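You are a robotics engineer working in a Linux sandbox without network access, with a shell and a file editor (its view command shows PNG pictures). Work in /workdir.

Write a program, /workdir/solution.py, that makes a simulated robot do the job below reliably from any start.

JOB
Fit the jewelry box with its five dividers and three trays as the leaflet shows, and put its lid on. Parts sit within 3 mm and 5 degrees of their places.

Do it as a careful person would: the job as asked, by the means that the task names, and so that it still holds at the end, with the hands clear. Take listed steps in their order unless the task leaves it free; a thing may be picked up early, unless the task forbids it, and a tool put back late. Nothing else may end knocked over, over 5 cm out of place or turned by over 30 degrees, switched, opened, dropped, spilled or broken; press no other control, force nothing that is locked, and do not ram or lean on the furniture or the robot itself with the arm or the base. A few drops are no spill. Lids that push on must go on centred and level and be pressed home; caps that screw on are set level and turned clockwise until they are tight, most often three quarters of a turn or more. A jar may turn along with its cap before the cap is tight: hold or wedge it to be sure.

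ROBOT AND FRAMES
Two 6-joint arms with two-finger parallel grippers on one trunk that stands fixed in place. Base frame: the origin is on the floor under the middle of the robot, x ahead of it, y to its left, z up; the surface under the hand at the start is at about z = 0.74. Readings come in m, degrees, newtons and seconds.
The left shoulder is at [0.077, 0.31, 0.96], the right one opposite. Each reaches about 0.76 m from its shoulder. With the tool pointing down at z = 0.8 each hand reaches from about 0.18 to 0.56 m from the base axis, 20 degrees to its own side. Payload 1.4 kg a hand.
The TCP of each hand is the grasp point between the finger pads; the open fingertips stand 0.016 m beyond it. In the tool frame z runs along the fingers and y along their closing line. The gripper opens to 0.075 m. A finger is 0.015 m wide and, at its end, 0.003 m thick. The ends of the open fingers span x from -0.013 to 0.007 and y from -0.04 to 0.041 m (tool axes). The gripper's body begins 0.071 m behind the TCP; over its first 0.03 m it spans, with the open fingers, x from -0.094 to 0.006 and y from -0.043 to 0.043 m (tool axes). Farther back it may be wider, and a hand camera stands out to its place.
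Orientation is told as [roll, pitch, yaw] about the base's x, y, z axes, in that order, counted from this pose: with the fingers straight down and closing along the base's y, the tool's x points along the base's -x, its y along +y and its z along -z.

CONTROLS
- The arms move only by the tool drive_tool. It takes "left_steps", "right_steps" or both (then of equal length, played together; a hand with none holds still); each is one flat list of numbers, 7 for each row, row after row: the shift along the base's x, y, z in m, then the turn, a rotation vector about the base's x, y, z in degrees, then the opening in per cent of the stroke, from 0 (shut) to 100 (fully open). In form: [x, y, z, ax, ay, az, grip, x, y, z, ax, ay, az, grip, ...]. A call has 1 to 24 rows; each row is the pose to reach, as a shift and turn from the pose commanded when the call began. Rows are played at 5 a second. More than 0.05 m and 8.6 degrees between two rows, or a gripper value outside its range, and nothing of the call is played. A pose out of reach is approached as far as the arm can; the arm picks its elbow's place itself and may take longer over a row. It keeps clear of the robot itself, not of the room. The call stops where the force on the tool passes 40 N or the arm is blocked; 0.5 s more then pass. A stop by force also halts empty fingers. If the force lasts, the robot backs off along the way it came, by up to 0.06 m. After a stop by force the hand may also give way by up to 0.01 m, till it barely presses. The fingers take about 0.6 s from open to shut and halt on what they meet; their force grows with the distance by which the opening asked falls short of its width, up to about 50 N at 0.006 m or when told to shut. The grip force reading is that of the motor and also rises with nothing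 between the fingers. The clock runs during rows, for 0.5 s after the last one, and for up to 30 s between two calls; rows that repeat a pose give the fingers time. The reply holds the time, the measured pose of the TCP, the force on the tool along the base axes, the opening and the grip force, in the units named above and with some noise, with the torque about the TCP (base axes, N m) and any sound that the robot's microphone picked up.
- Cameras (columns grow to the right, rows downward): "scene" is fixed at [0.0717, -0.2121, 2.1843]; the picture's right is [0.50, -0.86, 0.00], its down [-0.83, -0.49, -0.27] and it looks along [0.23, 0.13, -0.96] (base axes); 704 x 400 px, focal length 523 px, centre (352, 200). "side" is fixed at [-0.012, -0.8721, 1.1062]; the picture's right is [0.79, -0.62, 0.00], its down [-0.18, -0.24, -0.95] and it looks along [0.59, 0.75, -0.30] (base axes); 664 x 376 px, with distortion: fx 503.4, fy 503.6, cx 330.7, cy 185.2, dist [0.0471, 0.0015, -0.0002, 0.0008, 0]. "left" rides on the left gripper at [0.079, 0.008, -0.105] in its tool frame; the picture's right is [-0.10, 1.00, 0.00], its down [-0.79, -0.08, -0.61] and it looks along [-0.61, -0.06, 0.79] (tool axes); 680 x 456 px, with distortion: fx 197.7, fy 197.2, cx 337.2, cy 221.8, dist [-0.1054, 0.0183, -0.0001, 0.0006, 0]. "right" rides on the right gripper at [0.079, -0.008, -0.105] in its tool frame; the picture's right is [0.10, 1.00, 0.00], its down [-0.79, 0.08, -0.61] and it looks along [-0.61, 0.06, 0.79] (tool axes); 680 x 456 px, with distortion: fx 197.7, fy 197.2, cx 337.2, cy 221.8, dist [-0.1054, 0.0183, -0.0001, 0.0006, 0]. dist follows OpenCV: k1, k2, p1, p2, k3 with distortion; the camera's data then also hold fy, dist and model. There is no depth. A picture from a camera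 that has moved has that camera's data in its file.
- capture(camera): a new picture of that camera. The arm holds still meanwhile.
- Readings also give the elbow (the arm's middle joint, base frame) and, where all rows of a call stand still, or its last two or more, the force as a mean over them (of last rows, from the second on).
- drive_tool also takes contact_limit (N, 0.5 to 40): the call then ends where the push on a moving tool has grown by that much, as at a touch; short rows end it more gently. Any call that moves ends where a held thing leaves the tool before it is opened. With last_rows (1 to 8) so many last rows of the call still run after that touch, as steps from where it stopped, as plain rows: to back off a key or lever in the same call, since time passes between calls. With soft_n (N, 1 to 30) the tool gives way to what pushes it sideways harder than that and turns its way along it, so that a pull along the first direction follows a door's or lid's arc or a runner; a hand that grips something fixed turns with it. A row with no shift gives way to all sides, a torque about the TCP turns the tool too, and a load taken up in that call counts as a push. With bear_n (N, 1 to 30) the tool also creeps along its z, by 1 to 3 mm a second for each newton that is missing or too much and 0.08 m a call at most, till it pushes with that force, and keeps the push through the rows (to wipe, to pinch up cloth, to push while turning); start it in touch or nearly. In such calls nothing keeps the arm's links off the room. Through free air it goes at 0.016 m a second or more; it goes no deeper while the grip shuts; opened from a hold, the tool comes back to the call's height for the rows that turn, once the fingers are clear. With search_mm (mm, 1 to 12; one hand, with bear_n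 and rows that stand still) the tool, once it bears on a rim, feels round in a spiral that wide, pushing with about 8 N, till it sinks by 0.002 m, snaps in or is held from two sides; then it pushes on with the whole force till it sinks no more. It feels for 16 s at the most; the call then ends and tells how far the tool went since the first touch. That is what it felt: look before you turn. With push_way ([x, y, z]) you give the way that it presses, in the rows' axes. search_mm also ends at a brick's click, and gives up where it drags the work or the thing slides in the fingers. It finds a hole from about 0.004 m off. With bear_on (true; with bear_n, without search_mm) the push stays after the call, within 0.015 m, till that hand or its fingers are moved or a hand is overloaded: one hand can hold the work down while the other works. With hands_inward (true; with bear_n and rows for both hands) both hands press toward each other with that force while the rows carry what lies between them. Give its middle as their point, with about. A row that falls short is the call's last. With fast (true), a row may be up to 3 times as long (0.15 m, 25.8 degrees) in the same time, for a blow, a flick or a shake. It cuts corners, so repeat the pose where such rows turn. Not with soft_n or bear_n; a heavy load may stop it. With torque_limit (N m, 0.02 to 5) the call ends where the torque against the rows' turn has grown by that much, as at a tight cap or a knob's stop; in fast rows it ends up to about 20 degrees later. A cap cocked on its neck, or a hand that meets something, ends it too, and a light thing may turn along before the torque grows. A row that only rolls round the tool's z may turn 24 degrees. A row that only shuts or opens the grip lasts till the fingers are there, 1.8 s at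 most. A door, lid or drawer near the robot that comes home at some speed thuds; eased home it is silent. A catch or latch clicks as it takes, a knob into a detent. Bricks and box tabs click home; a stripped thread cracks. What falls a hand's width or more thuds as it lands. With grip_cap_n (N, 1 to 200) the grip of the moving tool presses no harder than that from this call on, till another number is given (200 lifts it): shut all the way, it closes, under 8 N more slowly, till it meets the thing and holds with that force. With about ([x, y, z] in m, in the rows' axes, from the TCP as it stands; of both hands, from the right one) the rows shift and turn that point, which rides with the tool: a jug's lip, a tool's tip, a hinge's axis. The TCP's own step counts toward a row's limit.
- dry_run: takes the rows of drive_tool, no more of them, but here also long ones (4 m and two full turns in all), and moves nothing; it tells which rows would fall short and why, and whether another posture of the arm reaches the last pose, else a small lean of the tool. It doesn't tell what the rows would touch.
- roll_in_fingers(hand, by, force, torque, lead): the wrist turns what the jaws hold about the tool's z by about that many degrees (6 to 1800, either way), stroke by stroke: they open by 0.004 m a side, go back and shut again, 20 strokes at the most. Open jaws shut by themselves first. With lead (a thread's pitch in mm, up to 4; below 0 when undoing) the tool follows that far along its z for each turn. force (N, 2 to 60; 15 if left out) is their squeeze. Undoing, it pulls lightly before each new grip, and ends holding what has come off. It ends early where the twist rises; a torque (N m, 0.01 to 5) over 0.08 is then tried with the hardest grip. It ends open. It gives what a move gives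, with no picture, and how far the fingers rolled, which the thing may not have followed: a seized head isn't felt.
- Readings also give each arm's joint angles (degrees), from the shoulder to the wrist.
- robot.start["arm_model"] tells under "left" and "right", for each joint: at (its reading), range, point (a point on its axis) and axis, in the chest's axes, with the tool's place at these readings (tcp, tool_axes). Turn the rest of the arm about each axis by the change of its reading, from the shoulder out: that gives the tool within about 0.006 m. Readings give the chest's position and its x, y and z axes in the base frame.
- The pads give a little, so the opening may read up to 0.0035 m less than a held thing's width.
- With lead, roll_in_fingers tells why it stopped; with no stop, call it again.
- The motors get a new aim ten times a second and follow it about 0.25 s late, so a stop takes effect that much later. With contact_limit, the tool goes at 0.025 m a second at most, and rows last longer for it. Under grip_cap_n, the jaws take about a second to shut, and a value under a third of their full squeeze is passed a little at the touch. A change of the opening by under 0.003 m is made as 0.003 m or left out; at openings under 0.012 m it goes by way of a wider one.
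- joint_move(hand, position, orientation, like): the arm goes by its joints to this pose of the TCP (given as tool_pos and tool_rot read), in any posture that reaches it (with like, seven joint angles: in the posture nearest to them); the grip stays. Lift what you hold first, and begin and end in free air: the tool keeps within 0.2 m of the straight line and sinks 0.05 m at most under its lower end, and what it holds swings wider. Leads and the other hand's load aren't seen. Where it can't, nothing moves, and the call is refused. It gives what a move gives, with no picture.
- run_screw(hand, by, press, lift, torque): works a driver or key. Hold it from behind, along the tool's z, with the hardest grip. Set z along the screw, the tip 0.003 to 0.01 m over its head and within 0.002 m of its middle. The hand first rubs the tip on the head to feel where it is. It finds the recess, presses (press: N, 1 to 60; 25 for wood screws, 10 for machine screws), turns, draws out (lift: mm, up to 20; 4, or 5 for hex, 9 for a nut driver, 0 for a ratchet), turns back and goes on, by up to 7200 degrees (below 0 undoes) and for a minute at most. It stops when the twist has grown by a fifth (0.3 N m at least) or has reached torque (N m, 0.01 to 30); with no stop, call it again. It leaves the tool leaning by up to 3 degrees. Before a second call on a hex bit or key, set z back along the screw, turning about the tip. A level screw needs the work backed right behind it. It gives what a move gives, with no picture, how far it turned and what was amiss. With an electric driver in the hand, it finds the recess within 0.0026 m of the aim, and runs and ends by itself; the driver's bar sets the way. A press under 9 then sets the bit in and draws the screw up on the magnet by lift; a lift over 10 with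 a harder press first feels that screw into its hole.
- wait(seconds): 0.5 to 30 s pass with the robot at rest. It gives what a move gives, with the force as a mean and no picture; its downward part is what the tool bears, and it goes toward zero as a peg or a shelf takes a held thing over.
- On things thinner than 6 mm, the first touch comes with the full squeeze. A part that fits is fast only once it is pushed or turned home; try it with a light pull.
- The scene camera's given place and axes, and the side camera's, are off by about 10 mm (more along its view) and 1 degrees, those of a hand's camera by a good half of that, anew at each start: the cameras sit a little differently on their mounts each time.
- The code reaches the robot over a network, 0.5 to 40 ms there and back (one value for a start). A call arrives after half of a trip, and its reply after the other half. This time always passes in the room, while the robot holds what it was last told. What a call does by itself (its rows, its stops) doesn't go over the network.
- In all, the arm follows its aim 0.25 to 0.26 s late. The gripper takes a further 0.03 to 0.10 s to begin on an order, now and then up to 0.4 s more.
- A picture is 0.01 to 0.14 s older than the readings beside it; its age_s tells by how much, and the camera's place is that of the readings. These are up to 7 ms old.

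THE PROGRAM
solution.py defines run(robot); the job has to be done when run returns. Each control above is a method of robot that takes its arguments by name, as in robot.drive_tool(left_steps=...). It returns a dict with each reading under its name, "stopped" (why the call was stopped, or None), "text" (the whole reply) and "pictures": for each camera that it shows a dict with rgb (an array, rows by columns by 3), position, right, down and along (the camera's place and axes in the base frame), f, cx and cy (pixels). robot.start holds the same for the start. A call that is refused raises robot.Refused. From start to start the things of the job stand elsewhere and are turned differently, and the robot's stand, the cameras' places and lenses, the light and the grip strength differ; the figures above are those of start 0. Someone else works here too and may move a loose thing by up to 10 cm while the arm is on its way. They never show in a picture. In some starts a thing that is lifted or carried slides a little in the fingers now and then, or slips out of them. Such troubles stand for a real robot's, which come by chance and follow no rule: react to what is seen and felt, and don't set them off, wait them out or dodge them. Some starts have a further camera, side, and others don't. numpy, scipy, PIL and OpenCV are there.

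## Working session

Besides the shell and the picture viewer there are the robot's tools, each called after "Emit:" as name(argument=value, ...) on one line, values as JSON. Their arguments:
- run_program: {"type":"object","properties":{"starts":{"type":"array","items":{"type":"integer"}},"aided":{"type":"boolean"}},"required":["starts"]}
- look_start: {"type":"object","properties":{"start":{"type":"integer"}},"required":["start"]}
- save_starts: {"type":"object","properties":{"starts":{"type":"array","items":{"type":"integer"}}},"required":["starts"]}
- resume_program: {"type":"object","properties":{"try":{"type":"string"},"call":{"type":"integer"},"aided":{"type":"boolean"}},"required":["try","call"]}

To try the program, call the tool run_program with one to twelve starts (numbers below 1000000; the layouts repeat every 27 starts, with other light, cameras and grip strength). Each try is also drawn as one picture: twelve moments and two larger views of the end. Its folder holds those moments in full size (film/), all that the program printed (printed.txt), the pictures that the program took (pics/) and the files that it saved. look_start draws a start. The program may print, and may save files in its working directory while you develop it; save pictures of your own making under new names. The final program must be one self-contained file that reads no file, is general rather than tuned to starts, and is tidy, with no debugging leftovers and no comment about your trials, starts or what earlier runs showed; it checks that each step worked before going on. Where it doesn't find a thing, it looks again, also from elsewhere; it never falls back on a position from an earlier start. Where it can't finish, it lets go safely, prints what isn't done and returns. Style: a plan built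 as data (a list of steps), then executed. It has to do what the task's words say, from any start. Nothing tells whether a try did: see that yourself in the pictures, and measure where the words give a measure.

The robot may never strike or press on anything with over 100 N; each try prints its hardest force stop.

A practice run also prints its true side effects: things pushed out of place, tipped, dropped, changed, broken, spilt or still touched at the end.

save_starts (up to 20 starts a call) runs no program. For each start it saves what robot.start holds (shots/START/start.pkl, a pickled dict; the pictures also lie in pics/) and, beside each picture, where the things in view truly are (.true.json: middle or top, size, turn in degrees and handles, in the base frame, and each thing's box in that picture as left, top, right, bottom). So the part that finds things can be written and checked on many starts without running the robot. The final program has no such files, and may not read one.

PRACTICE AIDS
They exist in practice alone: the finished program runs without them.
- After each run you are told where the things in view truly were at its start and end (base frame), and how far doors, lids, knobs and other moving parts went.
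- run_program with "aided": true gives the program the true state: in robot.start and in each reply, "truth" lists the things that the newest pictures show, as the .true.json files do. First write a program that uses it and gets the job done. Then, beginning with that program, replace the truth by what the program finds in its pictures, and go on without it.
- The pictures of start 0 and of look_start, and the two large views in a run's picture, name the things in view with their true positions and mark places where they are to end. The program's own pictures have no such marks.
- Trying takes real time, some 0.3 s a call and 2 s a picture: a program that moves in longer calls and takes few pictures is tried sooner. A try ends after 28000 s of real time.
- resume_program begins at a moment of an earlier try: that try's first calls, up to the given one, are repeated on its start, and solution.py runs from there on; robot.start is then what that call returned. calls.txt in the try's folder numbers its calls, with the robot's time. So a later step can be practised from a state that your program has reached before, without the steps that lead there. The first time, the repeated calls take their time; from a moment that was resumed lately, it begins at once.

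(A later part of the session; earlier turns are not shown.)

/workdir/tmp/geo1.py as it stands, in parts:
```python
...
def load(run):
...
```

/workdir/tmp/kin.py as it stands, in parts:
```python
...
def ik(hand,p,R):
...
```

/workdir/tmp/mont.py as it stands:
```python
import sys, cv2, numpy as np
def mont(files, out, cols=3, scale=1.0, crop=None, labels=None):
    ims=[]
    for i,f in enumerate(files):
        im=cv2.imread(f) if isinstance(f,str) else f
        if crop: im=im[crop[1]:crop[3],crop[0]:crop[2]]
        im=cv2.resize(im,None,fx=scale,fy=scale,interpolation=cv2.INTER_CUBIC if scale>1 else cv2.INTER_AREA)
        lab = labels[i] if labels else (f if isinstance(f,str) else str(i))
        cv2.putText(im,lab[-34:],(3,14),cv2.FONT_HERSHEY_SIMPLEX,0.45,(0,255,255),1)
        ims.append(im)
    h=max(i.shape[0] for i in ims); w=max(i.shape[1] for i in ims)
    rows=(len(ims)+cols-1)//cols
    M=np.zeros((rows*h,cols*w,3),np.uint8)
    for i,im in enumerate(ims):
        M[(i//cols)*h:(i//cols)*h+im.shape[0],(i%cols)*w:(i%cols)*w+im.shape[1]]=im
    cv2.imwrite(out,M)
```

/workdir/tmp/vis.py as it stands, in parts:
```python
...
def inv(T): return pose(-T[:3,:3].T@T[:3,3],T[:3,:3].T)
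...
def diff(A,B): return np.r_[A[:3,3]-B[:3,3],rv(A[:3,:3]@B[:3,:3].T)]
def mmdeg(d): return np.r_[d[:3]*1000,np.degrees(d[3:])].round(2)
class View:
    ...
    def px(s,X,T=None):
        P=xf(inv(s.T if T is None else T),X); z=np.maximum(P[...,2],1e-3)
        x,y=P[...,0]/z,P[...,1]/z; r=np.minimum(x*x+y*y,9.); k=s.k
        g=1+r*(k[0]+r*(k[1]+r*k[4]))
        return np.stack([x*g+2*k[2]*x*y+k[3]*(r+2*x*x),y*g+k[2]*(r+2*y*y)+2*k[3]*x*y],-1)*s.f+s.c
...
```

```bash
cd /workdir; cat tmp/geo1.py; cat solution.py | tail -60; ls runs runs/*/ | head -80; ls shots/0 shots/0/pics
```

```text
import sys,pickle; sys.path.insert(0,'tmp')
from vis import *
from mont import mont
from scipy.optimize import least_squares
def load(run):
    L=pickle.load(open(f'runs/{run}/log.pkl','rb')); out={}; last=None
    import glob,os
    names=sorted(os.path.basename(f)[:-4] for f in glob.glob(f'runs/{run}/pics/*.png') if not os.path.basename(f).startswith('000'))
    k=0
    for t,r,c in L:
        if t=='go': last=r
        else:
            cam=list(r['pictures'])[0]; out[names[k]]=(r['pictures'][cam],last,r.get('truth'),c); k+=1
    return out
def tp(x): return pose([x['centre'][0],x['centre'][1],x['foot_top_z'][0]],rz(x['yaw']))
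def mask(view,reading,hand):
    # rough gripper mask: dark and grey pixels connected to the picture's foot
    a=cv2.GaussianBlur(view.rgb,(0,0),1).astype(float); m=(a.max(2)<62)&(a[...,0]<a[...,2]*1.25+4); m[:185]=0; m[300:,190:520]=1
    n,l=cv2.connectedComponents(m.astype(np.uint8)); view.free=cv2.dilate((l==l[400,340]).astype(np.uint8),np.ones((7,7)))==0
def search(v,items,amp=0.02):
    best=None; rng=np.random.default_rng(0)
    for k in range(25):
        v.T=nudge(v.told,np.r_[rng.normal(0,0.004,3),rng.normal(0,amp,3)]*(k>0))
        sc=fit(v,items,[.02]*3+[.1]*3,(12,10,8,6,4,3,2,2))
        if best is None or sc[0]>best[0][0]: best=(sc,v.T)
    v.T=best[1]; return best[0]
if __name__=='__main__':
    A=load('004_start0'); B=load('005_start0')
    T=tp(dict(centre=[0.486,-0.009],foot_top_z=[0.74],yaw=-102)); ims=[]; V=[]
    T2=tp(dict(centre=[0.379,0.049],foot_top_z=[0.74],yaw=-98))
    for D,n,S in [(A,'018_left',T),(A,'020_left',T),(A,'024_left',T),(A,'026_left',T),(B,'004_left',T),(B,'006_left',T),(B,'022_left',T2),(B,'025_left',T2),(B,'027_left',T2),(B,'056_left',T2),(A,'032_right',T)]:
        v=View(D[n][0]); mask(v,D[n][1],'left'); it=[(box_shape(BOX),S)]
        print(n,search(v,it),mmdeg(diff(v.T,v.told))); ims.append(draw(v,it,1)); V.append((v,S))
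    mont(ims,'tmp/a.png',3,0.9,(0,0,680,330)); pickle.dump(V,open('tmp/boxviews.pkl','wb'))
        q,Q=s.pose(h)
        if say: print('t%.1f'%r['time_s'],h,'cmd',p,'err mm',(q-p)*1000,'deg',np.degrees(rv(Q@R.T)).round(1),'F',r[h+'_force'],'w',r[h+'_gripper_width'],'stop',r['stopped'])
        return r
    def cap(s,c,tag=''):
        r=s.r.capture(camera=c); s.rec('cap_'+c+tag,r); return r
    def thing(s,n):
        t=s.truth['things'] if isinstance(s.truth,dict) else s.truth
        return [x for x in t if x['name']==n]
L1=0.264; L2=np.hypot(0.06,0.245); A2=np.degrees(np.arctan2(0.06,0.245)); L3=0.074
OFF=np.array([0.044,0,0.1663])
def ik(hand,p,R):
    s=1 if hand=='left' else -1
    W=p-R@OFF-np.array([0.06,0.3*s,0.96])
    az=np.arctan2(W[1],W[0]); e=np.array([np.cos(az),np.sin(az),0]); n=np.array([-e[1],e[0],0])
    z=R[:,2]; zr,zz=z@e,z[2]; h=np.hypot(zr,zz)
    r=W@e-0.02-L3*zr/h; u=W[2]-L3*zz/h
    d=np.hypot(r,u)
    c=np.clip((d*d-L1*L1-L2*L2)/(2*L1*L2),-1,1); b=np.degrees(np.arccos(c))
    q2=np.degrees(np.arctan2(r,u)-np.arctan2(L2*np.sin(np.radians(b)),L1+L2*c))
    q3=b+A2
    q4=np.degrees(np.arctan2(zr,zz))%360-q2-q3
    q5=90+s*np.degrees(np.arcsin(z@n))
    a5=np.cross(n,z); a5/=np.linalg.norm(a5)
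    x0=a5; y0=np.cross(z,x0)
    roll=np.degrees(np.arctan2(R[:,0]@y0,R[:,0]@x0))
    return np.array([-s*np.degrees(az),q2,q3,q4,q5,-s*roll]), L1+L2-d
def fk(hand,q):
    s=1 if hand=='left' else -1
    A=rz(-s*q[0]); p=np.array([0.06,0.3*s,0.96])+A@[0.02,0,0]
    B=A@ry(q[1]); p=p+B@[0,0,L1]
    B=B@ry(q[2]); p=p+B@[-0.06,0,0.245]
    B=B@ry(q[3]); p=p+B@[0,0,L3]
    R=B@rx(-s*(q[4]-90))@rz(-s*q[5])
    return p+R@OFF,R
def run(robot):
    x=X(robot)
    b=x.thing('jewelry box')[0]; c=np.array(b['centre']); c[2]=0
    for h,s in (('left',1),('right',-1)):
        x.go(h,[0.25,0.45*s,1.0],DOWN,say=False)
    x.cap('scene')
    for h,s in (('left',1),('right',-1)):
        x.go(h,[0.27,0.3*s,0.86],rz(-60*s)@ry(20)@DOWN,say=False)
        for g in (100,70,40,12):
            x.go(h,x.cmd[h][0],grip=g,hold=2,say=False); x.cap(h,'_fing')
        x.go(h,[0.35,0.2*s,0.9],rz(-30*s)@DOWN,grip=100,say=False)
        for yaw,t,dx,dy,z in [(-30,10,0,0,0.9),(-60,5,0,-0.02,0.86),(-90,5,-0.03,0,0.85),(-90,10,-0.05,-0.03,0.835),(-110,0,-0.06,0.0,0.86),(-45,15,0,0,0.835),(0,20,0.0,0.02,0.84),(15,10,-0.03,0.05,0.85),(0,0,-0.1,0.1,0.9),(-40,0,-0.1,0.1,0.83)]:
            p=c+[dx,dy*s,z]; R=rz(yaw*s)@ry(-t)@DOWN
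            for k in range(40):
                q,m=ik(h,p,R)
                if m>0.006 and q[3]<82: break
                v=p-[0.06,0.3*s,0]; v[2]=0; p=p-0.005*v/np.linalg.norm(v)
            x.go(h,p,R,hold=1,say=False); x.cap(h,'_box')
        x.go(h,[0.40,0.08*s,0.86],rz(-90*s)@DOWN,say=False)
        q0=ik(h,*x.cmd[h])[0]
        for d in [0.3*k for k in range(9)]+[2.4-0.3*k for k in range(1,13)]+[0,0,0]:
            p,R=fk(h,q0+d*np.array([1,-1,1,1,1,1])); x.go(h,p,R,say=False)
            if h=='left': print('%.1f'%d,((ik(h,*x.pose(h))[0]-q0)*[1,-1,1,1,1,1]).round(2),x.last[h+'_force'])
            if d in(2.4,-1.2) or abs(d+1.2)<1e-6: x.cap(h,'_box')
        x.go(h,[0.25,0.45*s,1.0],DOWN,say=False)
    x.save()
runs:
003_start6
004_start0
005_start0
006_start3
006_start6

runs/003_start6/:
pics

runs/004_start0/:
calls.txt
film
film.png
log.pkl
pics
printed.txt
solution.py

runs/005_start0/:
calls.txt
film
film.png
log.pkl
pics
printed.txt
solution.py

runs/006_start3/:
calls.txt
film
film.png
log.pkl
pics
printed.txt
solution.py

runs/006_start6/:
calls.txt
film
film.png
log.pkl
pics
printed.txt
solution.py
shots/0:
pics
start.pkl

shots/0/pics:
000_left.json
000_left.png
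000_left.true.json
000_right.json
000_right.png
000_right.true.json
000_scene.json
000_scene.png
000_scene.true.json
000_side.json
000_side.png
000_side.true.json
```

View /workdir/start0/pics/000_scene.png

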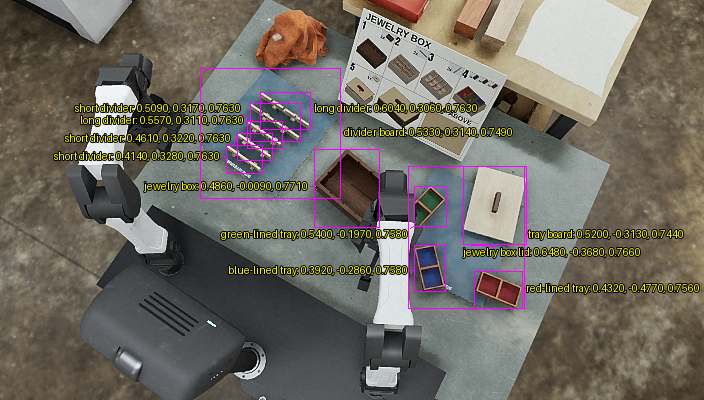

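View /workdir/start0/pics/000_left.png

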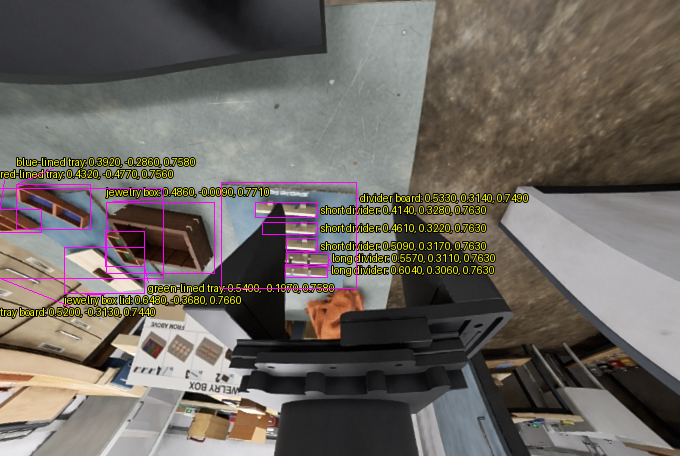

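View /workdir/start0/pics/000_right.png

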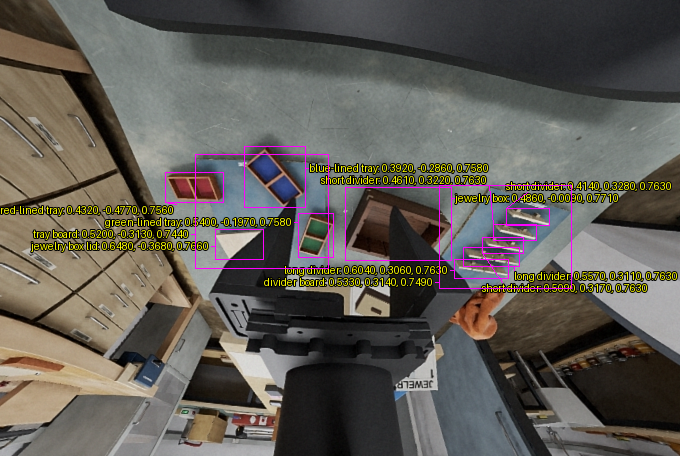

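```bash
cd /workdir; cat > tmp/plan0.py <<'E'
import sys,pickle; sys.path.insert(0,'tmp')
from vis import *
from mont import mont
ims=[]
for i in range(27):
    s=pickle.load(open(f'shots/{i}/start.pkl','rb')); v=View(s['pictures']['scene'])
    x,y=np.meshgrid(np.arange(.84,.2,-.003),np.arange(.66,-.7,-.003),indexing='ij')
    m=v.px(np.stack([x,y,x*0+.76],-1)).astype(np.float32)
    ims.append(cv2.remap(v.rgb[...,::-1].copy(),m[...,0],m[...,1],cv2.INTER_CUBIC))
mont(ims[:15],'tmp/a.png',3); mont(ims[15:],'tmp/b.png',3)
E
python tmp/plan0.py
```

```text
(no output)
```

View /workdir/tmp/a.png

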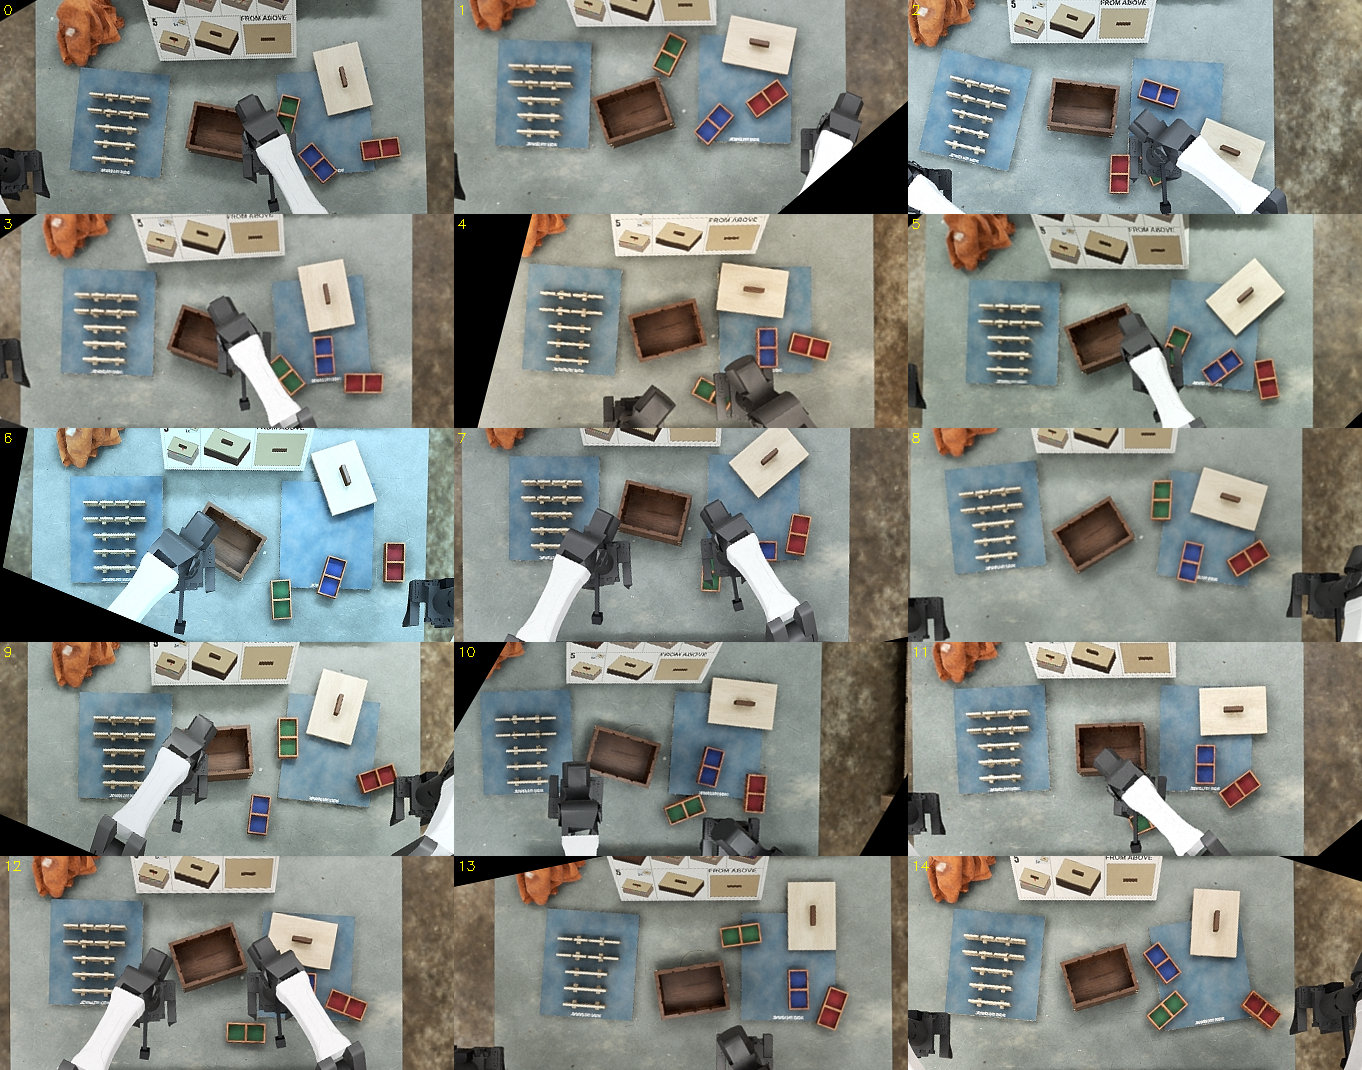

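View /workdir/tmp/b.png

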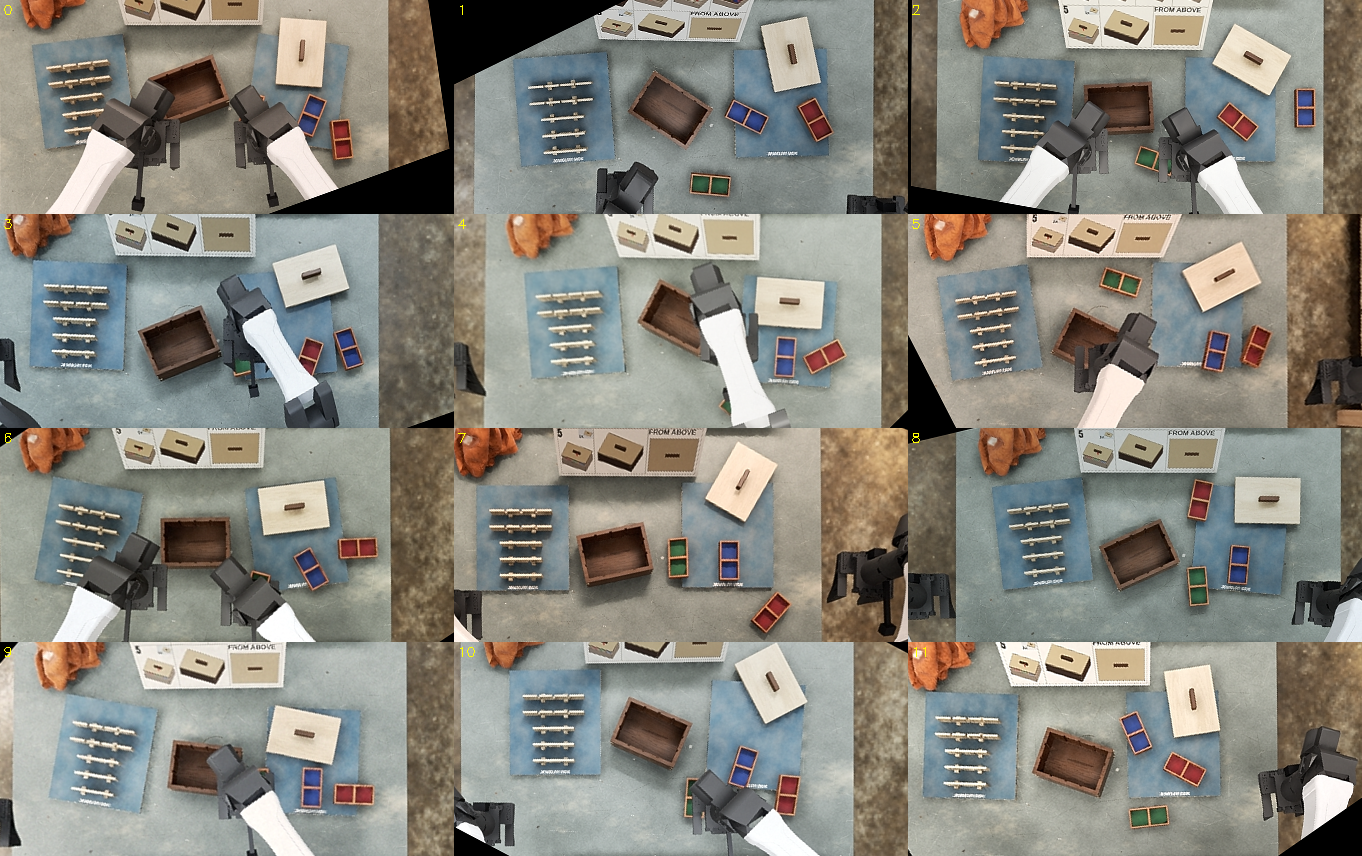

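```bash
cd /workdir; ls runs/004_start0/pics/*.png | xargs -n1 basename | tr '\n' ' '; echo; ls runs/005_start0/pics/*.png | xargs -n1 basename | tr '\n' ' '; python - <<'E'
import sys,glob; sys.path.insert(0,'tmp')
from mont import mont
f=sorted(glob.glob('runs/004_start0/pics/*left.png'))[1:]+sorted(glob.glob('runs/004_start0/pics/*right.png'))[1:]
print(len(f)); mont(f[:18:2]+f[-6:],'tmp/a.png',3,0.72,(0,0,680,340))
E
```

```text
000_left.png 000_right.png 000_scene.png 000_side.png 002_scene.png 004_left.png 006_left.png 008_left.png 011_left.png 013_left.png 015_left.png 018_left.png 020_left.png 022_left.png 024_left.png 026_left.png 030_right.png 032_right.png 035_right.png 037_right.png 039_right.png 043_right.png 
000_left.png 000_right.png 000_scene.png 000_side.png 004_left.png 006_left.png 008_left.png 011_scene.png 013_scene.png 015_scene.png 017_scene.png 018_side.png 022_left.png 025_left.png 027_left.png 032_left.png 035_scene.png 039_right.png 041_right.png 043_right.png 046_right.png 048_right.png 049_side.png 052_left.png 054_right.png 055_side.png 056_left.png 17
```

View /workdir/tmp/a.png

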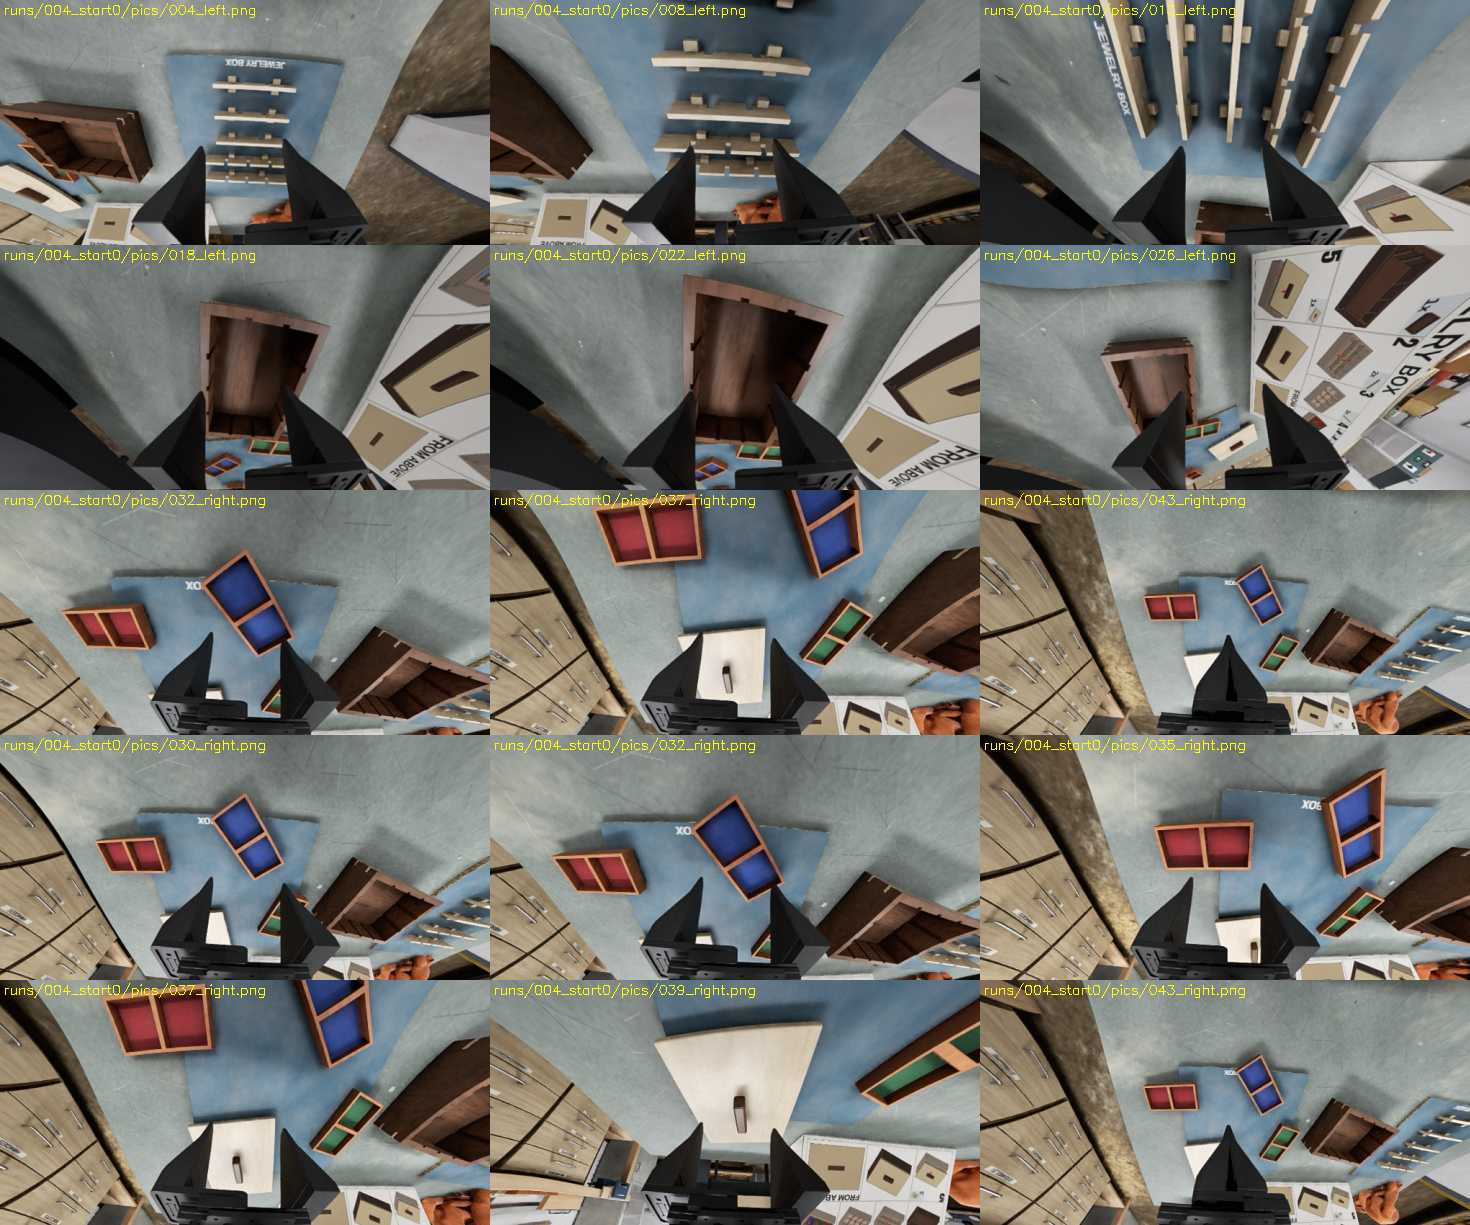

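```bash
cd /workdir; head -30 runs/006_start3/printed.txt; python - <<'E'
import sys,pickle; sys.path.insert(0,'tmp')
from vis import *
from kin import ik
V=pickle.load(open('tmp/boxviews2.pkl','rb'))
for vs in V:
    for v,_ in vs:
        tt=v.T@inv(v.C); q=ik(v.hand,v.tool[:3,3],v.tool[:3,:3])[0]
        print(v.hand[0],mmdeg(diff(tt,v.tool)).round(1),q.round(0),(ik(v.hand,tt[:3,3],tt[:3,:3])[0]-q).round(1))
    print()
s=pickle.load(open('shots/5/start.pkl','rb')); print({k:v for k,v in s.items() if k not in('pictures','text','arm_model','truth')})
E
```

```text
0.0 [ 0.14  0.02 -0.07 -0.26  0.53  0.63] [-2.1, 1.4, -0.3]
0.3 [ 0.28  0.17  0.35 -0.3   0.48  0.58] [2.2, -1.3, 0.2]
0.6 [ 0.56  0.35  0.7  -0.06  0.53  0.56] [1.9, -1.7, 0.4]
0.9 [0.7  0.64 0.82 0.39 0.56 0.6 ] [0.8, -1.4, -0.1]
1.2 [1.19 1.05 1.38 0.51 0.74 0.7 ] [0.8, -0.1, -0.7]
1.5 [1.29 1.36 1.51 0.97 0.76 1.  ] [1.0, 0.0, 0.5]
1.8 [1.7  1.68 1.99 1.13 1.29 1.22] [2.7, -1.5, -1.0]
2.1 [1.86 1.85 2.05 1.52 1.31 1.59] [2.1, -1.4, -0.3]
2.4 [2.37 2.04 2.29 1.9  1.98 1.81] [1.9, -1.8, -0.8]
2.1 [2.3  1.96 2.23 2.02 1.99 1.85] [-0.3, 0.4, -0.6]
1.8 [1.89 1.88 1.92 1.91 1.89 1.83] [-1.8, 0.8, 0.1]
1.5 [1.55 1.72 1.58 1.81 1.86 1.88] [-2.0, 0.4, -0.1]
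1.2 [1.3  1.27 0.98 1.83 1.72 1.53] [-0.6, 1.1, -0.2]
0.9 [1.02 0.92 0.83 1.3  1.33 1.43] [0.5, -0.4, 0.5]
0.6 [0.69 0.46 0.16 1.31 1.11 0.9 ] [-1.8, 1.0, -0.1]
0.3 [0.46 0.53 0.47 0.54 0.76 0.86] [-1.0, 1.5, 1.4]
0.0 [0.12 0.17 0.09 0.44 0.61 0.43] [-2.6, 0.9, -0.9]
-0.3 [-0.24 -0.01 -0.12  0.08  0.28 -0.04] [-2.1, 1.3, -0.5]
-0.6 [-0.38 -0.57 -0.72 -0.    0.12 -0.08] [-2.2, 1.1, 0.2]
-0.9 [-0.67 -0.51 -0.64 -0.49 -0.15 -0.47] [-3.0, 1.3, -0.3]
-1.2 [-1.03 -0.94 -1.01 -1.   -0.57 -0.62] [-2.3, 0.6, -0.8]
0.0 [-0.16 -0.16  0.09 -0.7  -0.42 -0.66] [2.1, -1.5, -1.5]
0.0 [-0.03 -0.2   0.02 -0.6  -0.34 -0.32] [1.5, -1.0, -0.1]
0.0 [-0.03 -0.2   0.02 -0.6  -0.34 -0.32] [1.1, 0.5, -1.4]
l [-2.4  0.5 -1.7 -0.1 -0.1  4.5] [37. 58. 35. 76. 91.  6.] [ 0.  -1.8  3.7 -2.   0.8  4.4]
l [-2.   3.1 -1.4  0.3 -0.7  4.8] [ 40.  65.  31.  79.  89. -19.] [-0.2 -2.7  5.5 -3.2  1.1  4.6]
l [-2.8  5.1 -2.3  0.9 -0.4  4.8] [ 42.  55.  53.  69.  87. -47.] [-0.1 -0.7  1.9 -1.1  1.1  4.6]
l [-2.6  4.9 -3.1  0.8 -0.1  4.7] [ 45.  53.  60.  61.  84. -45.] [-0.1 -0.6  1.9 -1.2  1.2  4.5]
l [-2.5  5.6 -3.3 -0.1 -1.   4.7] [ 47.  49.  63.  68.  89. -63.] [-0.2 -1.4  3.3 -2.7  0.7  4.4]
l [-3.7  0.6 -1.9 -0.1  0.3  4.2] [37. 52. 62. 52. 88. -8.] [ 0.1 -0.7  1.7 -0.9  0.8  4.2]
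l [-2.1 -1.3 -2.1 -0.6 -0.1  4.1] [ 36.  45.  74.  45. 101.  34.] [ 0.2 -0.2  0.8 -0.2  0.8  4.3]
l [-0.3 -0.9 -1.5 -0.  -0.4  4.3] [33. 43. 75. 55. 98. 47.] [ 0.1 -0.2  0.7 -0.2  0.8  4.4]
l [-1.7 -1.7  0.3  0.8 -0.4  4.5] [31. 29. 87. 64. 91. 31.] [ 0.3 -0.5  0.6  0.   0.9  4.8]
l [-1.   3.8 -0.4 -0.1 -0.1  4.1] [35. 35. 94. 52. 91. -4.] [-0.8 -0.6  1.1 -0.6 -0.1  3.3]
l [-2.6  3.8 -1.8  0.2 -0.9  4.7] [ 40.  37.  82.  63.  92. -50.] [-0.3 -0.6  1.5 -1.2  0.5  4.4]
l [-4.1  3.  -0.7  0.4 -0.8  4.5] [ 37.  40.  78.  60.  89. -53.] [ 0.1 -0.9  1.7 -1.2  0.9  4.5]

r [-2.4  4.6  3.1  2.  -2.4 -1.1] [37. 59. 33. 77. 91.  6.] [ 0.5 -6.  10.7 -7.7  0.2  1.6]
r [-3.   1.4 -0.6  1.2 -1.8 -1.4] [ 40.  62.  36.  77.  89. -19.] [ 0.4 -4.9  9.3 -6.6  0.4  1.8]
r [-2.7  0.8 -2.   1.1 -1.6 -1.4] [ 42.  56.  52.  70.  87. -47.] [ 0.3 -3.   5.9 -4.9  0.4  1.7]
r [-3.7  2.1 -1.5  0.9 -1.4 -1.1] [ 45.  53.  60.  61.  83. -45.] [ 0.6 -2.2  4.4 -4.   0.6  1.7]
r [-3.2  2.2 -1.9  1.2 -1.4 -1.5] [ 47.  49.  63.  68.  90. -62.] [ 0.5 -1.9  3.8 -3.7  0.3  2. ]
r [-3.2  3.9  0.7  1.2 -1.3 -0.9] [37. 52. 62. 52. 88. -8.] [ 0.5 -2.2  3.9 -3.6  0.2  1.5]
r [-3.   4.7  0.4  1.5 -1.9 -0.7] [ 37.  46.  73.  46. 101.  34.] [ 0.7 -2.2  4.1 -4.1  0.3  1.4]
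r [-1.2  3.3 -0.3  1.1 -2.2 -1. ] [33. 43. 75. 55. 98. 47.] [ 0.5 -2.2  3.9 -3.9  0.5  1.5]
r [-1.4  3.6 -0.7  1.  -2.2 -1. ] [31. 29. 87. 64. 91. 32.] [ 0.6 -2.2  3.2 -3.4  0.3  1.6]
r [-1.   1.6 -0.7  1.  -2.1 -1.2] [35. 35. 94. 52. 91. -4.] [ 0.3 -2.   3.  -3.3  0.4  1.5]
r [-2.1  2.  -1.1  1.4 -1.7 -1.3] [ 40.  37.  82.  63.  92. -50.] [ 0.3 -1.9  3.1 -3.3  0.   1.6]
r [-2.7  2.7  0.   1.2 -1.7 -1. ] [ 37.  40.  78.  61.  89. -53.] [ 0.5 -2.   3.2 -3.3  0.2  1.5]

l [ 28.8 -20.9  18.2   3.2   8.4   1.1] [36. 60. 32. 78. 91.  5.] [ -0.7  10.  -18.   16.7  -2.1   0.6]
l [-6.1 -5.9 -0.5 -3.3 -2.4  1.4] [ 38.  64.  33.  78.  88. -21.] [  0.5  -8.5  16.1 -11.6  -0.9   2. ]
l [-6.6 -5.1 -1.3 -3.  -2.1  1.4] [ 40.  64.  36.  77.  87. -49.] [  0.6  -7.4  14.3 -10.6  -0.8   2. ]
l [-7.8 -6.5 -0.8 -2.8 -1.6  0.9] [ 43.  63.  42.  70.  83. -47.] [ 0.8 -5.7 11.1 -8.7 -0.7  1.8]
l [-6.3 -8.4 -1.  -2.8 -1.4  1.6] [ 45.  58.  46.  76.  89. -65.] [ 0.8 -3.7  6.9 -6.2 -0.9  2.4]
l [-6.4 -7.9  2.  -3.3 -2.5  0.4] [ 36.  63.  41.  62.  87. -10.] [  0.7  -6.8  12.9 -10.1  -0.8   1.5]
l [-5.  -9.7  2.  -3.2 -3.   0.2] [ 35.  54.  58.  52. 101.  32.] [ 0.9 -4.6  8.6 -8.  -0.5  1.4]
l [-2.3 -8.7  0.5 -2.8 -3.7  0.6] [32. 51. 61. 61. 98. 45.] [ 0.9 -4.6  8.3 -8.1 -0.1  1.6]
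l [-3.  -8.3 -0.4 -2.6 -3.6  1.2] [29. 36. 75. 68. 90. 30.] [ 0.9 -4.2  6.4 -6.6 -0.3  2.2]
l [-3.2 -6.2 -0.2 -3.2 -2.8  1.3] [33. 41. 82. 57. 90. -6.] [ 0.4 -3.7  5.7 -6.1 -1.1  1.7]
l [-5.1 -8.7 -0.7 -3.  -1.9  1.3] [ 40.  37.  82.  63.  92. -50.] [ 0.9 -2.6  3.9 -4.6 -1.   2.2]
l [-5.3 -8.1  0.7 -2.8 -2.1  0.9] [ 37.  40.  78.  61.  89. -53.] [ 0.9 -3.2  4.8 -5.1 -0.9  1.8]

r [-0.9  0.9  0.1 -1.5 -1.5 -0.3] [34. 56. 39. 74. 90.  4.] [ 0.9 -0.9  1.7 -1.1  2.3  0.7]
r [ 0.2 -1.8  0.3 -1.5 -1.4 -0.4] [ 37.  62.  38.  75.  89. -22.] [ 0.5 -0.8  1.5 -0.9  2.1  0.7]
r [ 0.8 -2.7 -1.1 -1.3 -1.1 -0.3] [ 39.  64.  37.  77.  86. -50.] [ 0.3 -0.6  1.6 -1.   1.8  0.5]
r [-0.5 -1.7 -1.5 -1.7 -1.1  0. ] [ 42.  60.  48.  66.  83. -48.] [ 0.6  0.   0.4 -0.1  2.1  0.3]
r [ 1.  -0.8 -0.1 -1.2 -1.2 -0.2] [ 44.  55.  52.  73.  90. -66.] [ 0.4  0.1  0.1 -0.3  1.8  0.7]
r [-1.4 -0.5  0.5 -1.6 -1.4 -0.2] [ 34.  60.  47.  59.  87. -11.] [ 0.7 -0.8  1.5 -0.9  2.3  0.4]
r [-2.8  0.9 -1.  -1.7 -0.4 -0. ] [ 34.  51.  63.  50. 101.  31.] [ 0.8  0.3 -0.4  0.8  1.8  0.4]
r [-0.9  0.4 -1.2 -1.8 -1.1  0.1] [30. 49. 64. 59. 97. 44.] [ 0.9 -0.1  0.3 -0.2  2.2  0.5]
r [-0.6  1.7  0.1 -2.2 -1.2 -0.1] [28. 35. 78. 67. 90. 28.] [ 1.2  0.  -0.2  0.2  2.5  1.3]
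r [-0.   3.3 -1.5 -3.7 -1.3 -1.3] [31. 39. 86. 55. 90. -8.] [ 1.7  1.5 -1.8  1.3  3.8  3. ]
r [ 1.5 -0.6  1.  -1.3 -1.3 -0. ] [ 40.  37.  82.  63.  92. -50.] [ 0.5 -0.   0.  -0.2  1.8  0.6]
r [-0.4 -0.4  2.  -1.6 -1.2  0.1] [ 37.  40.  79.  60.  89. -53.] [ 0.8 -0.2  0.2 -0.   2.   0.6]

{'stopped': None, 'time_s': 0.0, 'left_tool_pos': [0.2568, 0.4706, 1.0304], 'left_tool_rot': [0.4, -0.1, 0.4], 'left_force': [-0.2, 0.2, -0.1], 'left_torque': [-0.03, 0.01, 0.0], 'left_gripper_width': 0.075, 'left_grasp_force': 0.0, 'left_joint angles': [-35.2, 5.7, 0.0, 87.0, 86.9, 90.3, -34.8], 'left_elbow': [0.0979, 0.327, 1.2231], 'right_tool_pos': [0.3056, -0.1406, 0.975], 'right_tool_rot': [0.0, -0.7, 0.4], 'right_force': [-0.5, 0.5, 0.1], 'right_torque': [0.0, 0.02, -0.03], 'right_gripper_width': 0.075, 'right_grasp_force': 0.1, 'right_joint angles': [29.0, 12.2, 0.0, 92.0, 75.1, 90.3, 28.6], 'right_elbow': [0.127, -0.263, 1.2179], 'chest position': [-0.0001, 0.0001, 0.9598], 'chest axes': [[1.0, 0.0004, 0.0], [-0.0004, 1.0, 0.0], [0.0, 0.0, 1.0]]}
```

```bash
cd /workdir; mkdir -p src
cat > src/a_geometry.py <<'E'
"""Fit a jewelry box with its dividers and trays and put its lid on.

The scene camera finds the things roughly. Their edges in the hand cameras then
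give their poses, which one Kalman filter keeps together with the errors of both
hands. Lengths are in metres, except in the tables of shapes and grips (mm).
"""
import itertools
from dataclasses import dataclass

import cv2
import numpy as np
from scipy.spatial.transform import Rotation

MM, DEG = 1e-3, np.pi / 180
TABLE = 0.74
SIDE = {"left": 1, "right": -1}


# ---------------------------------------------------------------- geometry

def rot(vector):
    return Rotation.from_rotvec(vector).as_matrix()


def pose(p=(0, 0, 0), R=np.eye(3)):
    T = np.eye(4)
    T[:3, :3], T[:3, 3] = R, p
    return T


def shift(x=0.0, y=0.0, z=0.0):
    return pose((x, y, z))


def turn(axis, degrees):
    return pose(R=rot(np.eye(3)["xyz".index(axis)] * degrees * DEG))


def flat(x, y, z, yaw):
    return shift(x, y, z) @ turn("z", yaw)


def yaw_of(T):
    return np.arctan2(T[1, 0], T[0, 0]) / DEG


def inv(T):
    return pose(-T[:3, :3].T @ T[:3, 3], T[:3, :3].T)


def apply(T, points):
    return points @ T[:3, :3].T + T[:3, 3]


def as_pose(step):
    return pose(step[:3], rot(step[3:]))


def as_step(T):
    return np.r_[T[:3, 3], Rotation.from_matrix(T[:3, :3]).as_rotvec()]


def between(A, B):
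    """Shift and rotation vector from pose A to pose B, in the axes that both are given in."""
    return as_step(pose(B[:3, 3] - A[:3, 3], B[:3, :3] @ A[:3, :3].T))


def moved(T, step):
    return pose(T[:3, 3] + step[:3], rot(step[3:]) @ T[:3, :3])


def spread(*values):
    """Standard deviations of a pose from three values in mm and three in degrees."""
    return np.array(values) * np.repeat([MM, DEG], 3)


def unit(vectors):
    return vectors / (np.linalg.norm(vectors, axis=-1, keepdims=True) + 1e-12)


DOWN = turn("y", 180)


# ---------------------------------------------------------------- kinematics

UPPER_ARM, FOREARM, WRIST = 0.264, np.array([-0.06, 0, 0.245]), 0.074
TOOL = np.array([0.044, 0, 0.1663])
JOINT_RANGE = np.array([[-145, -85, 5, -85, 5, -115], [170, 115, 172, 85, 175, 115]])


def joints_for(hand, T):
    """Joint angles for a tool pose, and the margin (degrees) to the nearest limit of reach."""
    side = SIDE[hand]
    wrist = T[:3, 3] - T[:3, :3] @ TOOL - [0.06, 0.3 * side, 0.96]
    azimuth = np.arctan2(wrist[1], wrist[0])
    R = turn("z", -azimuth / DEG)[:3, :3] @ T[:3, :3]
    pitch = np.arctan2(R[0, 2], R[2, 2]) % (2 * np.pi)
    out = np.hypot(*wrist[:2]) - 0.02 - WRIST * np.sin(pitch)
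    up = wrist[2] - WRIST * np.cos(pitch)
    fore = np.linalg.norm(FOREARM)
    cosine = (out ** 2 + up ** 2 - UPPER_ARM ** 2 - fore ** 2) / (2 * UPPER_ARM * fore)
    bend = np.arccos(np.clip(cosine, -1, 1))
    shoulder = np.arctan2(out, up) - np.arctan2(fore * np.sin(bend), UPPER_ARM + fore * np.cos(bend))
    elbow = bend + np.arctan2(-FOREARM[0], FOREARM[2])
    q = np.array([-side * azimuth, shoulder, elbow, pitch - shoulder - elbow,
                  np.pi / 2 + side * np.arcsin(np.clip(R[1, 2], -1, 1)),
                  -side * np.arctan2(R[1, 0], R[1, 1])]) / DEG
    return q, min((q - JOINT_RANGE[0]).min(), (JOINT_RANGE[1] - q).min(), (0.985 - cosine) * 120)


def tool_at(hand, q):
    side = SIDE[hand]
    T = shift(0.06, 0.3 * side, 0.96) @ turn("z", -side * q[0]) @ shift(x=0.02)
    T = T @ turn("y", q[1]) @ shift(z=UPPER_ARM) @ turn("y", q[2]) @ pose(FOREARM)
    T = T @ turn("y", q[3]) @ shift(z=WRIST)
    return T @ turn("x", -side * (q[4] - 90)) @ turn("z", -side * q[5]) @ pose(TOOL)


E
cat > src/b_shapes.py <<'E'
# ---------------------------------------------------------------- shapes

# Colour of upward and of upright faces against the table: lightness, warmth, greenness (logarithms).
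PAINTS = {
    "table": ((0, 0, 0), (0, 0, 0)),
    "board": ((-0.3, -1.1, 0.0), (-1.0, -0.8, 0.0)),
    "walnut": ((-1.0, 1.1, -0.25), (-2.2, 1.2, -0.3)),
    "bottom": ((-1.9, 1.1, -0.25), (-2.2, 1.2, -0.3)),
    "maple": ((0.9, 0.4, -0.1), (-0.2, 0.7, 0.0)),
    "cherry": ((0.0, 1.7, -0.2), (-1.3, 1.9, -0.3)),
    "red": ((-1.5, 1.9, -1.3), (-1.3, 1.9, -0.3)),
    "green": ((-1.3, -0.3, 1.0), (-1.3, 1.9, -0.3)),
    "blue": ((-1.2, -2.0, -0.7), (-1.3, 1.9, -0.3)),
    "robot": ((-2.5, 0, 0), (-2.5, 0, 0)),
}
PAINT = {name: index for index, name in enumerate(PAINTS)}
COLOURS = np.array(list(PAINTS.values()), float)


class Shape:
    """A union of blocks, each given as (x range, y range, z range, paint)."""

    def __init__(self, blocks):
        corners = np.sort([block[:3] for block in blocks], axis=2) * MM
        self.lo, self.hi = corners[..., 0], corners[..., 1]
        self.paint = np.array([PAINT[block[3]] for block in blocks])
        self.bounds = np.array([self.lo.min(0), self.hi.max(0)])
        self.corners = np.array(list(itertools.product(*self.bounds.T)))

    def depth(self, points):
        """How deep each point lies in each block (negative outside)."""
        return np.minimum(points[..., None, :] - self.lo, self.hi - points[..., None, :]).min(-1)

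    def outline(self, step):
        """Points on the blocks' edges and the axis along which each edge runs."""
        found = []
        for lo, hi in zip(self.lo, self.hi):
            for axis in range(3):
                count = max(1, round((hi[axis] - lo[axis]) / step))
                ranges = list(zip(lo, hi))
                ranges[axis] = lo[axis] + (np.arange(count) + 0.5) / count * (hi[axis] - lo[axis])
                found += [(*point, axis) for point in itertools.product(*ranges)]
        found = np.array(found)
        return found[:, :3], found[:, 3].astype(int)

    def with_edges(self, step=3 * MM):
        """Keep samples of the edges that can show: those where the surface bends."""
        points, axes = self.outline(step)
        u, v = np.eye(3)[(axes + 1) % 3], np.eye(3)[(axes + 2) % 3]
        filled = sum((self.depth(points + 1e-5 * (a * u + b * v)) > 0).any(1).astype(int)
                     for a in (-1, 1) for b in (-1, 1))
        self.points, self.along = points[filled % 2 == 1], np.eye(3)[axes[filled % 2 == 1]]
        return self

    def cast(self, T, eye, rays):
        """Range, paint and uprightness of the face that each ray meets first."""
        origin, way = apply(inv(T), eye), (rays @ T[:3, :3])[:, None] + 1e-12
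        a, b = (self.lo - origin) / way, (self.hi - origin) / way
        entry = np.minimum(a, b)
        near, far = entry.max(2), np.maximum(a, b).min(2)
        near = np.where((near < far) & (near > 0), near, np.inf)
        each, block = np.arange(len(rays)), near.argmin(1)
        return near[each, block], self.paint[block], abs(T[2, entry[each, block].argmax(1)]) < 0.7


def both(half):
    return -half, half


def spans(half, gaps, width):
    """The stretches from -half to half that the gaps leave."""
    ends = [-half] + [gap + side * width / 2 for gap in gaps for side in (-1, 1)] + [half]
    return list(zip(ends[::2], ends[1::2]))


SHORT_GROOVES, LONG_GROOVES = (-45, 0, 45), (-20.5, 20.5)
BOX_FLOOR, BOX_RIM, DIVIDER_HEIGHT, TRAY_HEIGHT = 8, 62, 27.5, 18


def box_shape():
    wall = (BOX_FLOOR, BOX_RIM)
    blocks = [(both(100), both(70), (0, BOX_FLOOR), "bottom")]
    for s in (-1, 1):
        blocks += [((92.7 * s, 100 * s), both(70), wall, "walnut"), (both(92.7), (62.7 * s, 70 * s), wall, "walnut")]
        blocks += [(x, (59.7 * s, 62.7 * s), wall, "walnut") for x in spans(89.7, SHORT_GROOVES, 7.7)]
        blocks += [((89.7 * s, 92.7 * s), y, wall, "walnut") for y in spans(62.7, LONG_GROOVES, 7.7)]
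    return Shape(blocks).with_edges()


def divider_shape(length, slots, back, teeth):
    blocks = [(both(length / 2), both(2.8), back, "maple")]
    return Shape(blocks + [(x, both(2.8), teeth, "maple") for x in spans(length / 2, slots, 7.3)]).with_edges(2 * MM)


def tray_shape(lining):
    wall = (3.5, TRAY_HEIGHT)
    blocks = [(both(29), both(58), (0, 3.5), lining), (both(25.5), both(2.8), wall, "cherry")]
    for s in (-1, 1):
        blocks += [((25.5 * s, 29 * s), both(58), wall, "cherry"), (both(25.5), (54.5 * s, 58 * s), wall, "cherry")]
    return Shape(blocks).with_edges(2 * MM)


def lid_shape():
    return Shape([(both(88.5), both(58.5), (0, 6), "maple"), (both(100), both(70), (6, 14), "maple"),
                  (both(27.5), both(7), (14, 33), "walnut")]).with_edges()


BOARD = Shape([(both(140), both(160), (0, 9), "board")])


def gripper_shape(width):
    """A close hull of the fingers, the gripper's body and its camera, in the tool frame."""
    blocks = [((-95, 8), both(47), (-101, -59), "robot"), ((-80, -8), both(40), (-280, -101), "robot"),
              ((-8, 102), both(24), (-150, -92), "robot")]
    for s in (-1, 1):
        inner = s * width / MM / 2
        for back, thick, z in ((-9, 3.5, (10, 16.5)), (-18, 5.3, (0, 10)), (-30, 7.7, (-13, 0)),
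                               (-46, 16, (-33, -13)), (-65, 26, (-59, -33))):
            blocks.append(((back, 6), (inner, inner + s * thick), z, "robot"))
    return Shape(blocks)


# Outline of the left hand's fingers: side, corners (y from the pad's face), the way out of the finger.
FINGER_OUTLINE = __FINGERS__


E
python - <<'E'
import pickle,numpy as np
V=pickle.load(open('/workdir/tmp/fingV.pkl','rb')); print((V*1000).round(1).tolist())
E
```

```text
[[5.3, -2.2, 15.8], [5.6, -3.4, 10.6], [5.8, -7.4, -12.9], [6.0, -15.4, -32.8], [6.0, -24.8, -55.1], [5.8, -25.1, -60.2], [5.2, 2.2, 16.0], [5.6, 3.2, 12.0], [5.7, 7.7, -13.0], [5.9, 16.2, -33.5], [5.5, 23.5, -50.5], [3.7, 25.1, -59.6], [0.0, -0.2, 14.6], [-4.3, -0.1, 14.2], [-6.1, -0.2, 13.8], [-18.3, -0.2, 0.5], [-32.7, -1.1, -16.0], [-45.4, -1.6, -32.2], [0.3, 0.2, 14.3], [-3.9, 0.2, 14.3], [-6.3, 0.2, 13.3], [-17.8, 0.2, -0.0], [-31.2, 1.1, -15.2], [-40.6, 1.4, -28.5], [5.0, -1.0, 14.7], [5.0, -0.0, 14.9], [4.0, 1.4, 16.5], [4.0, 0.4, 16.7]]
```

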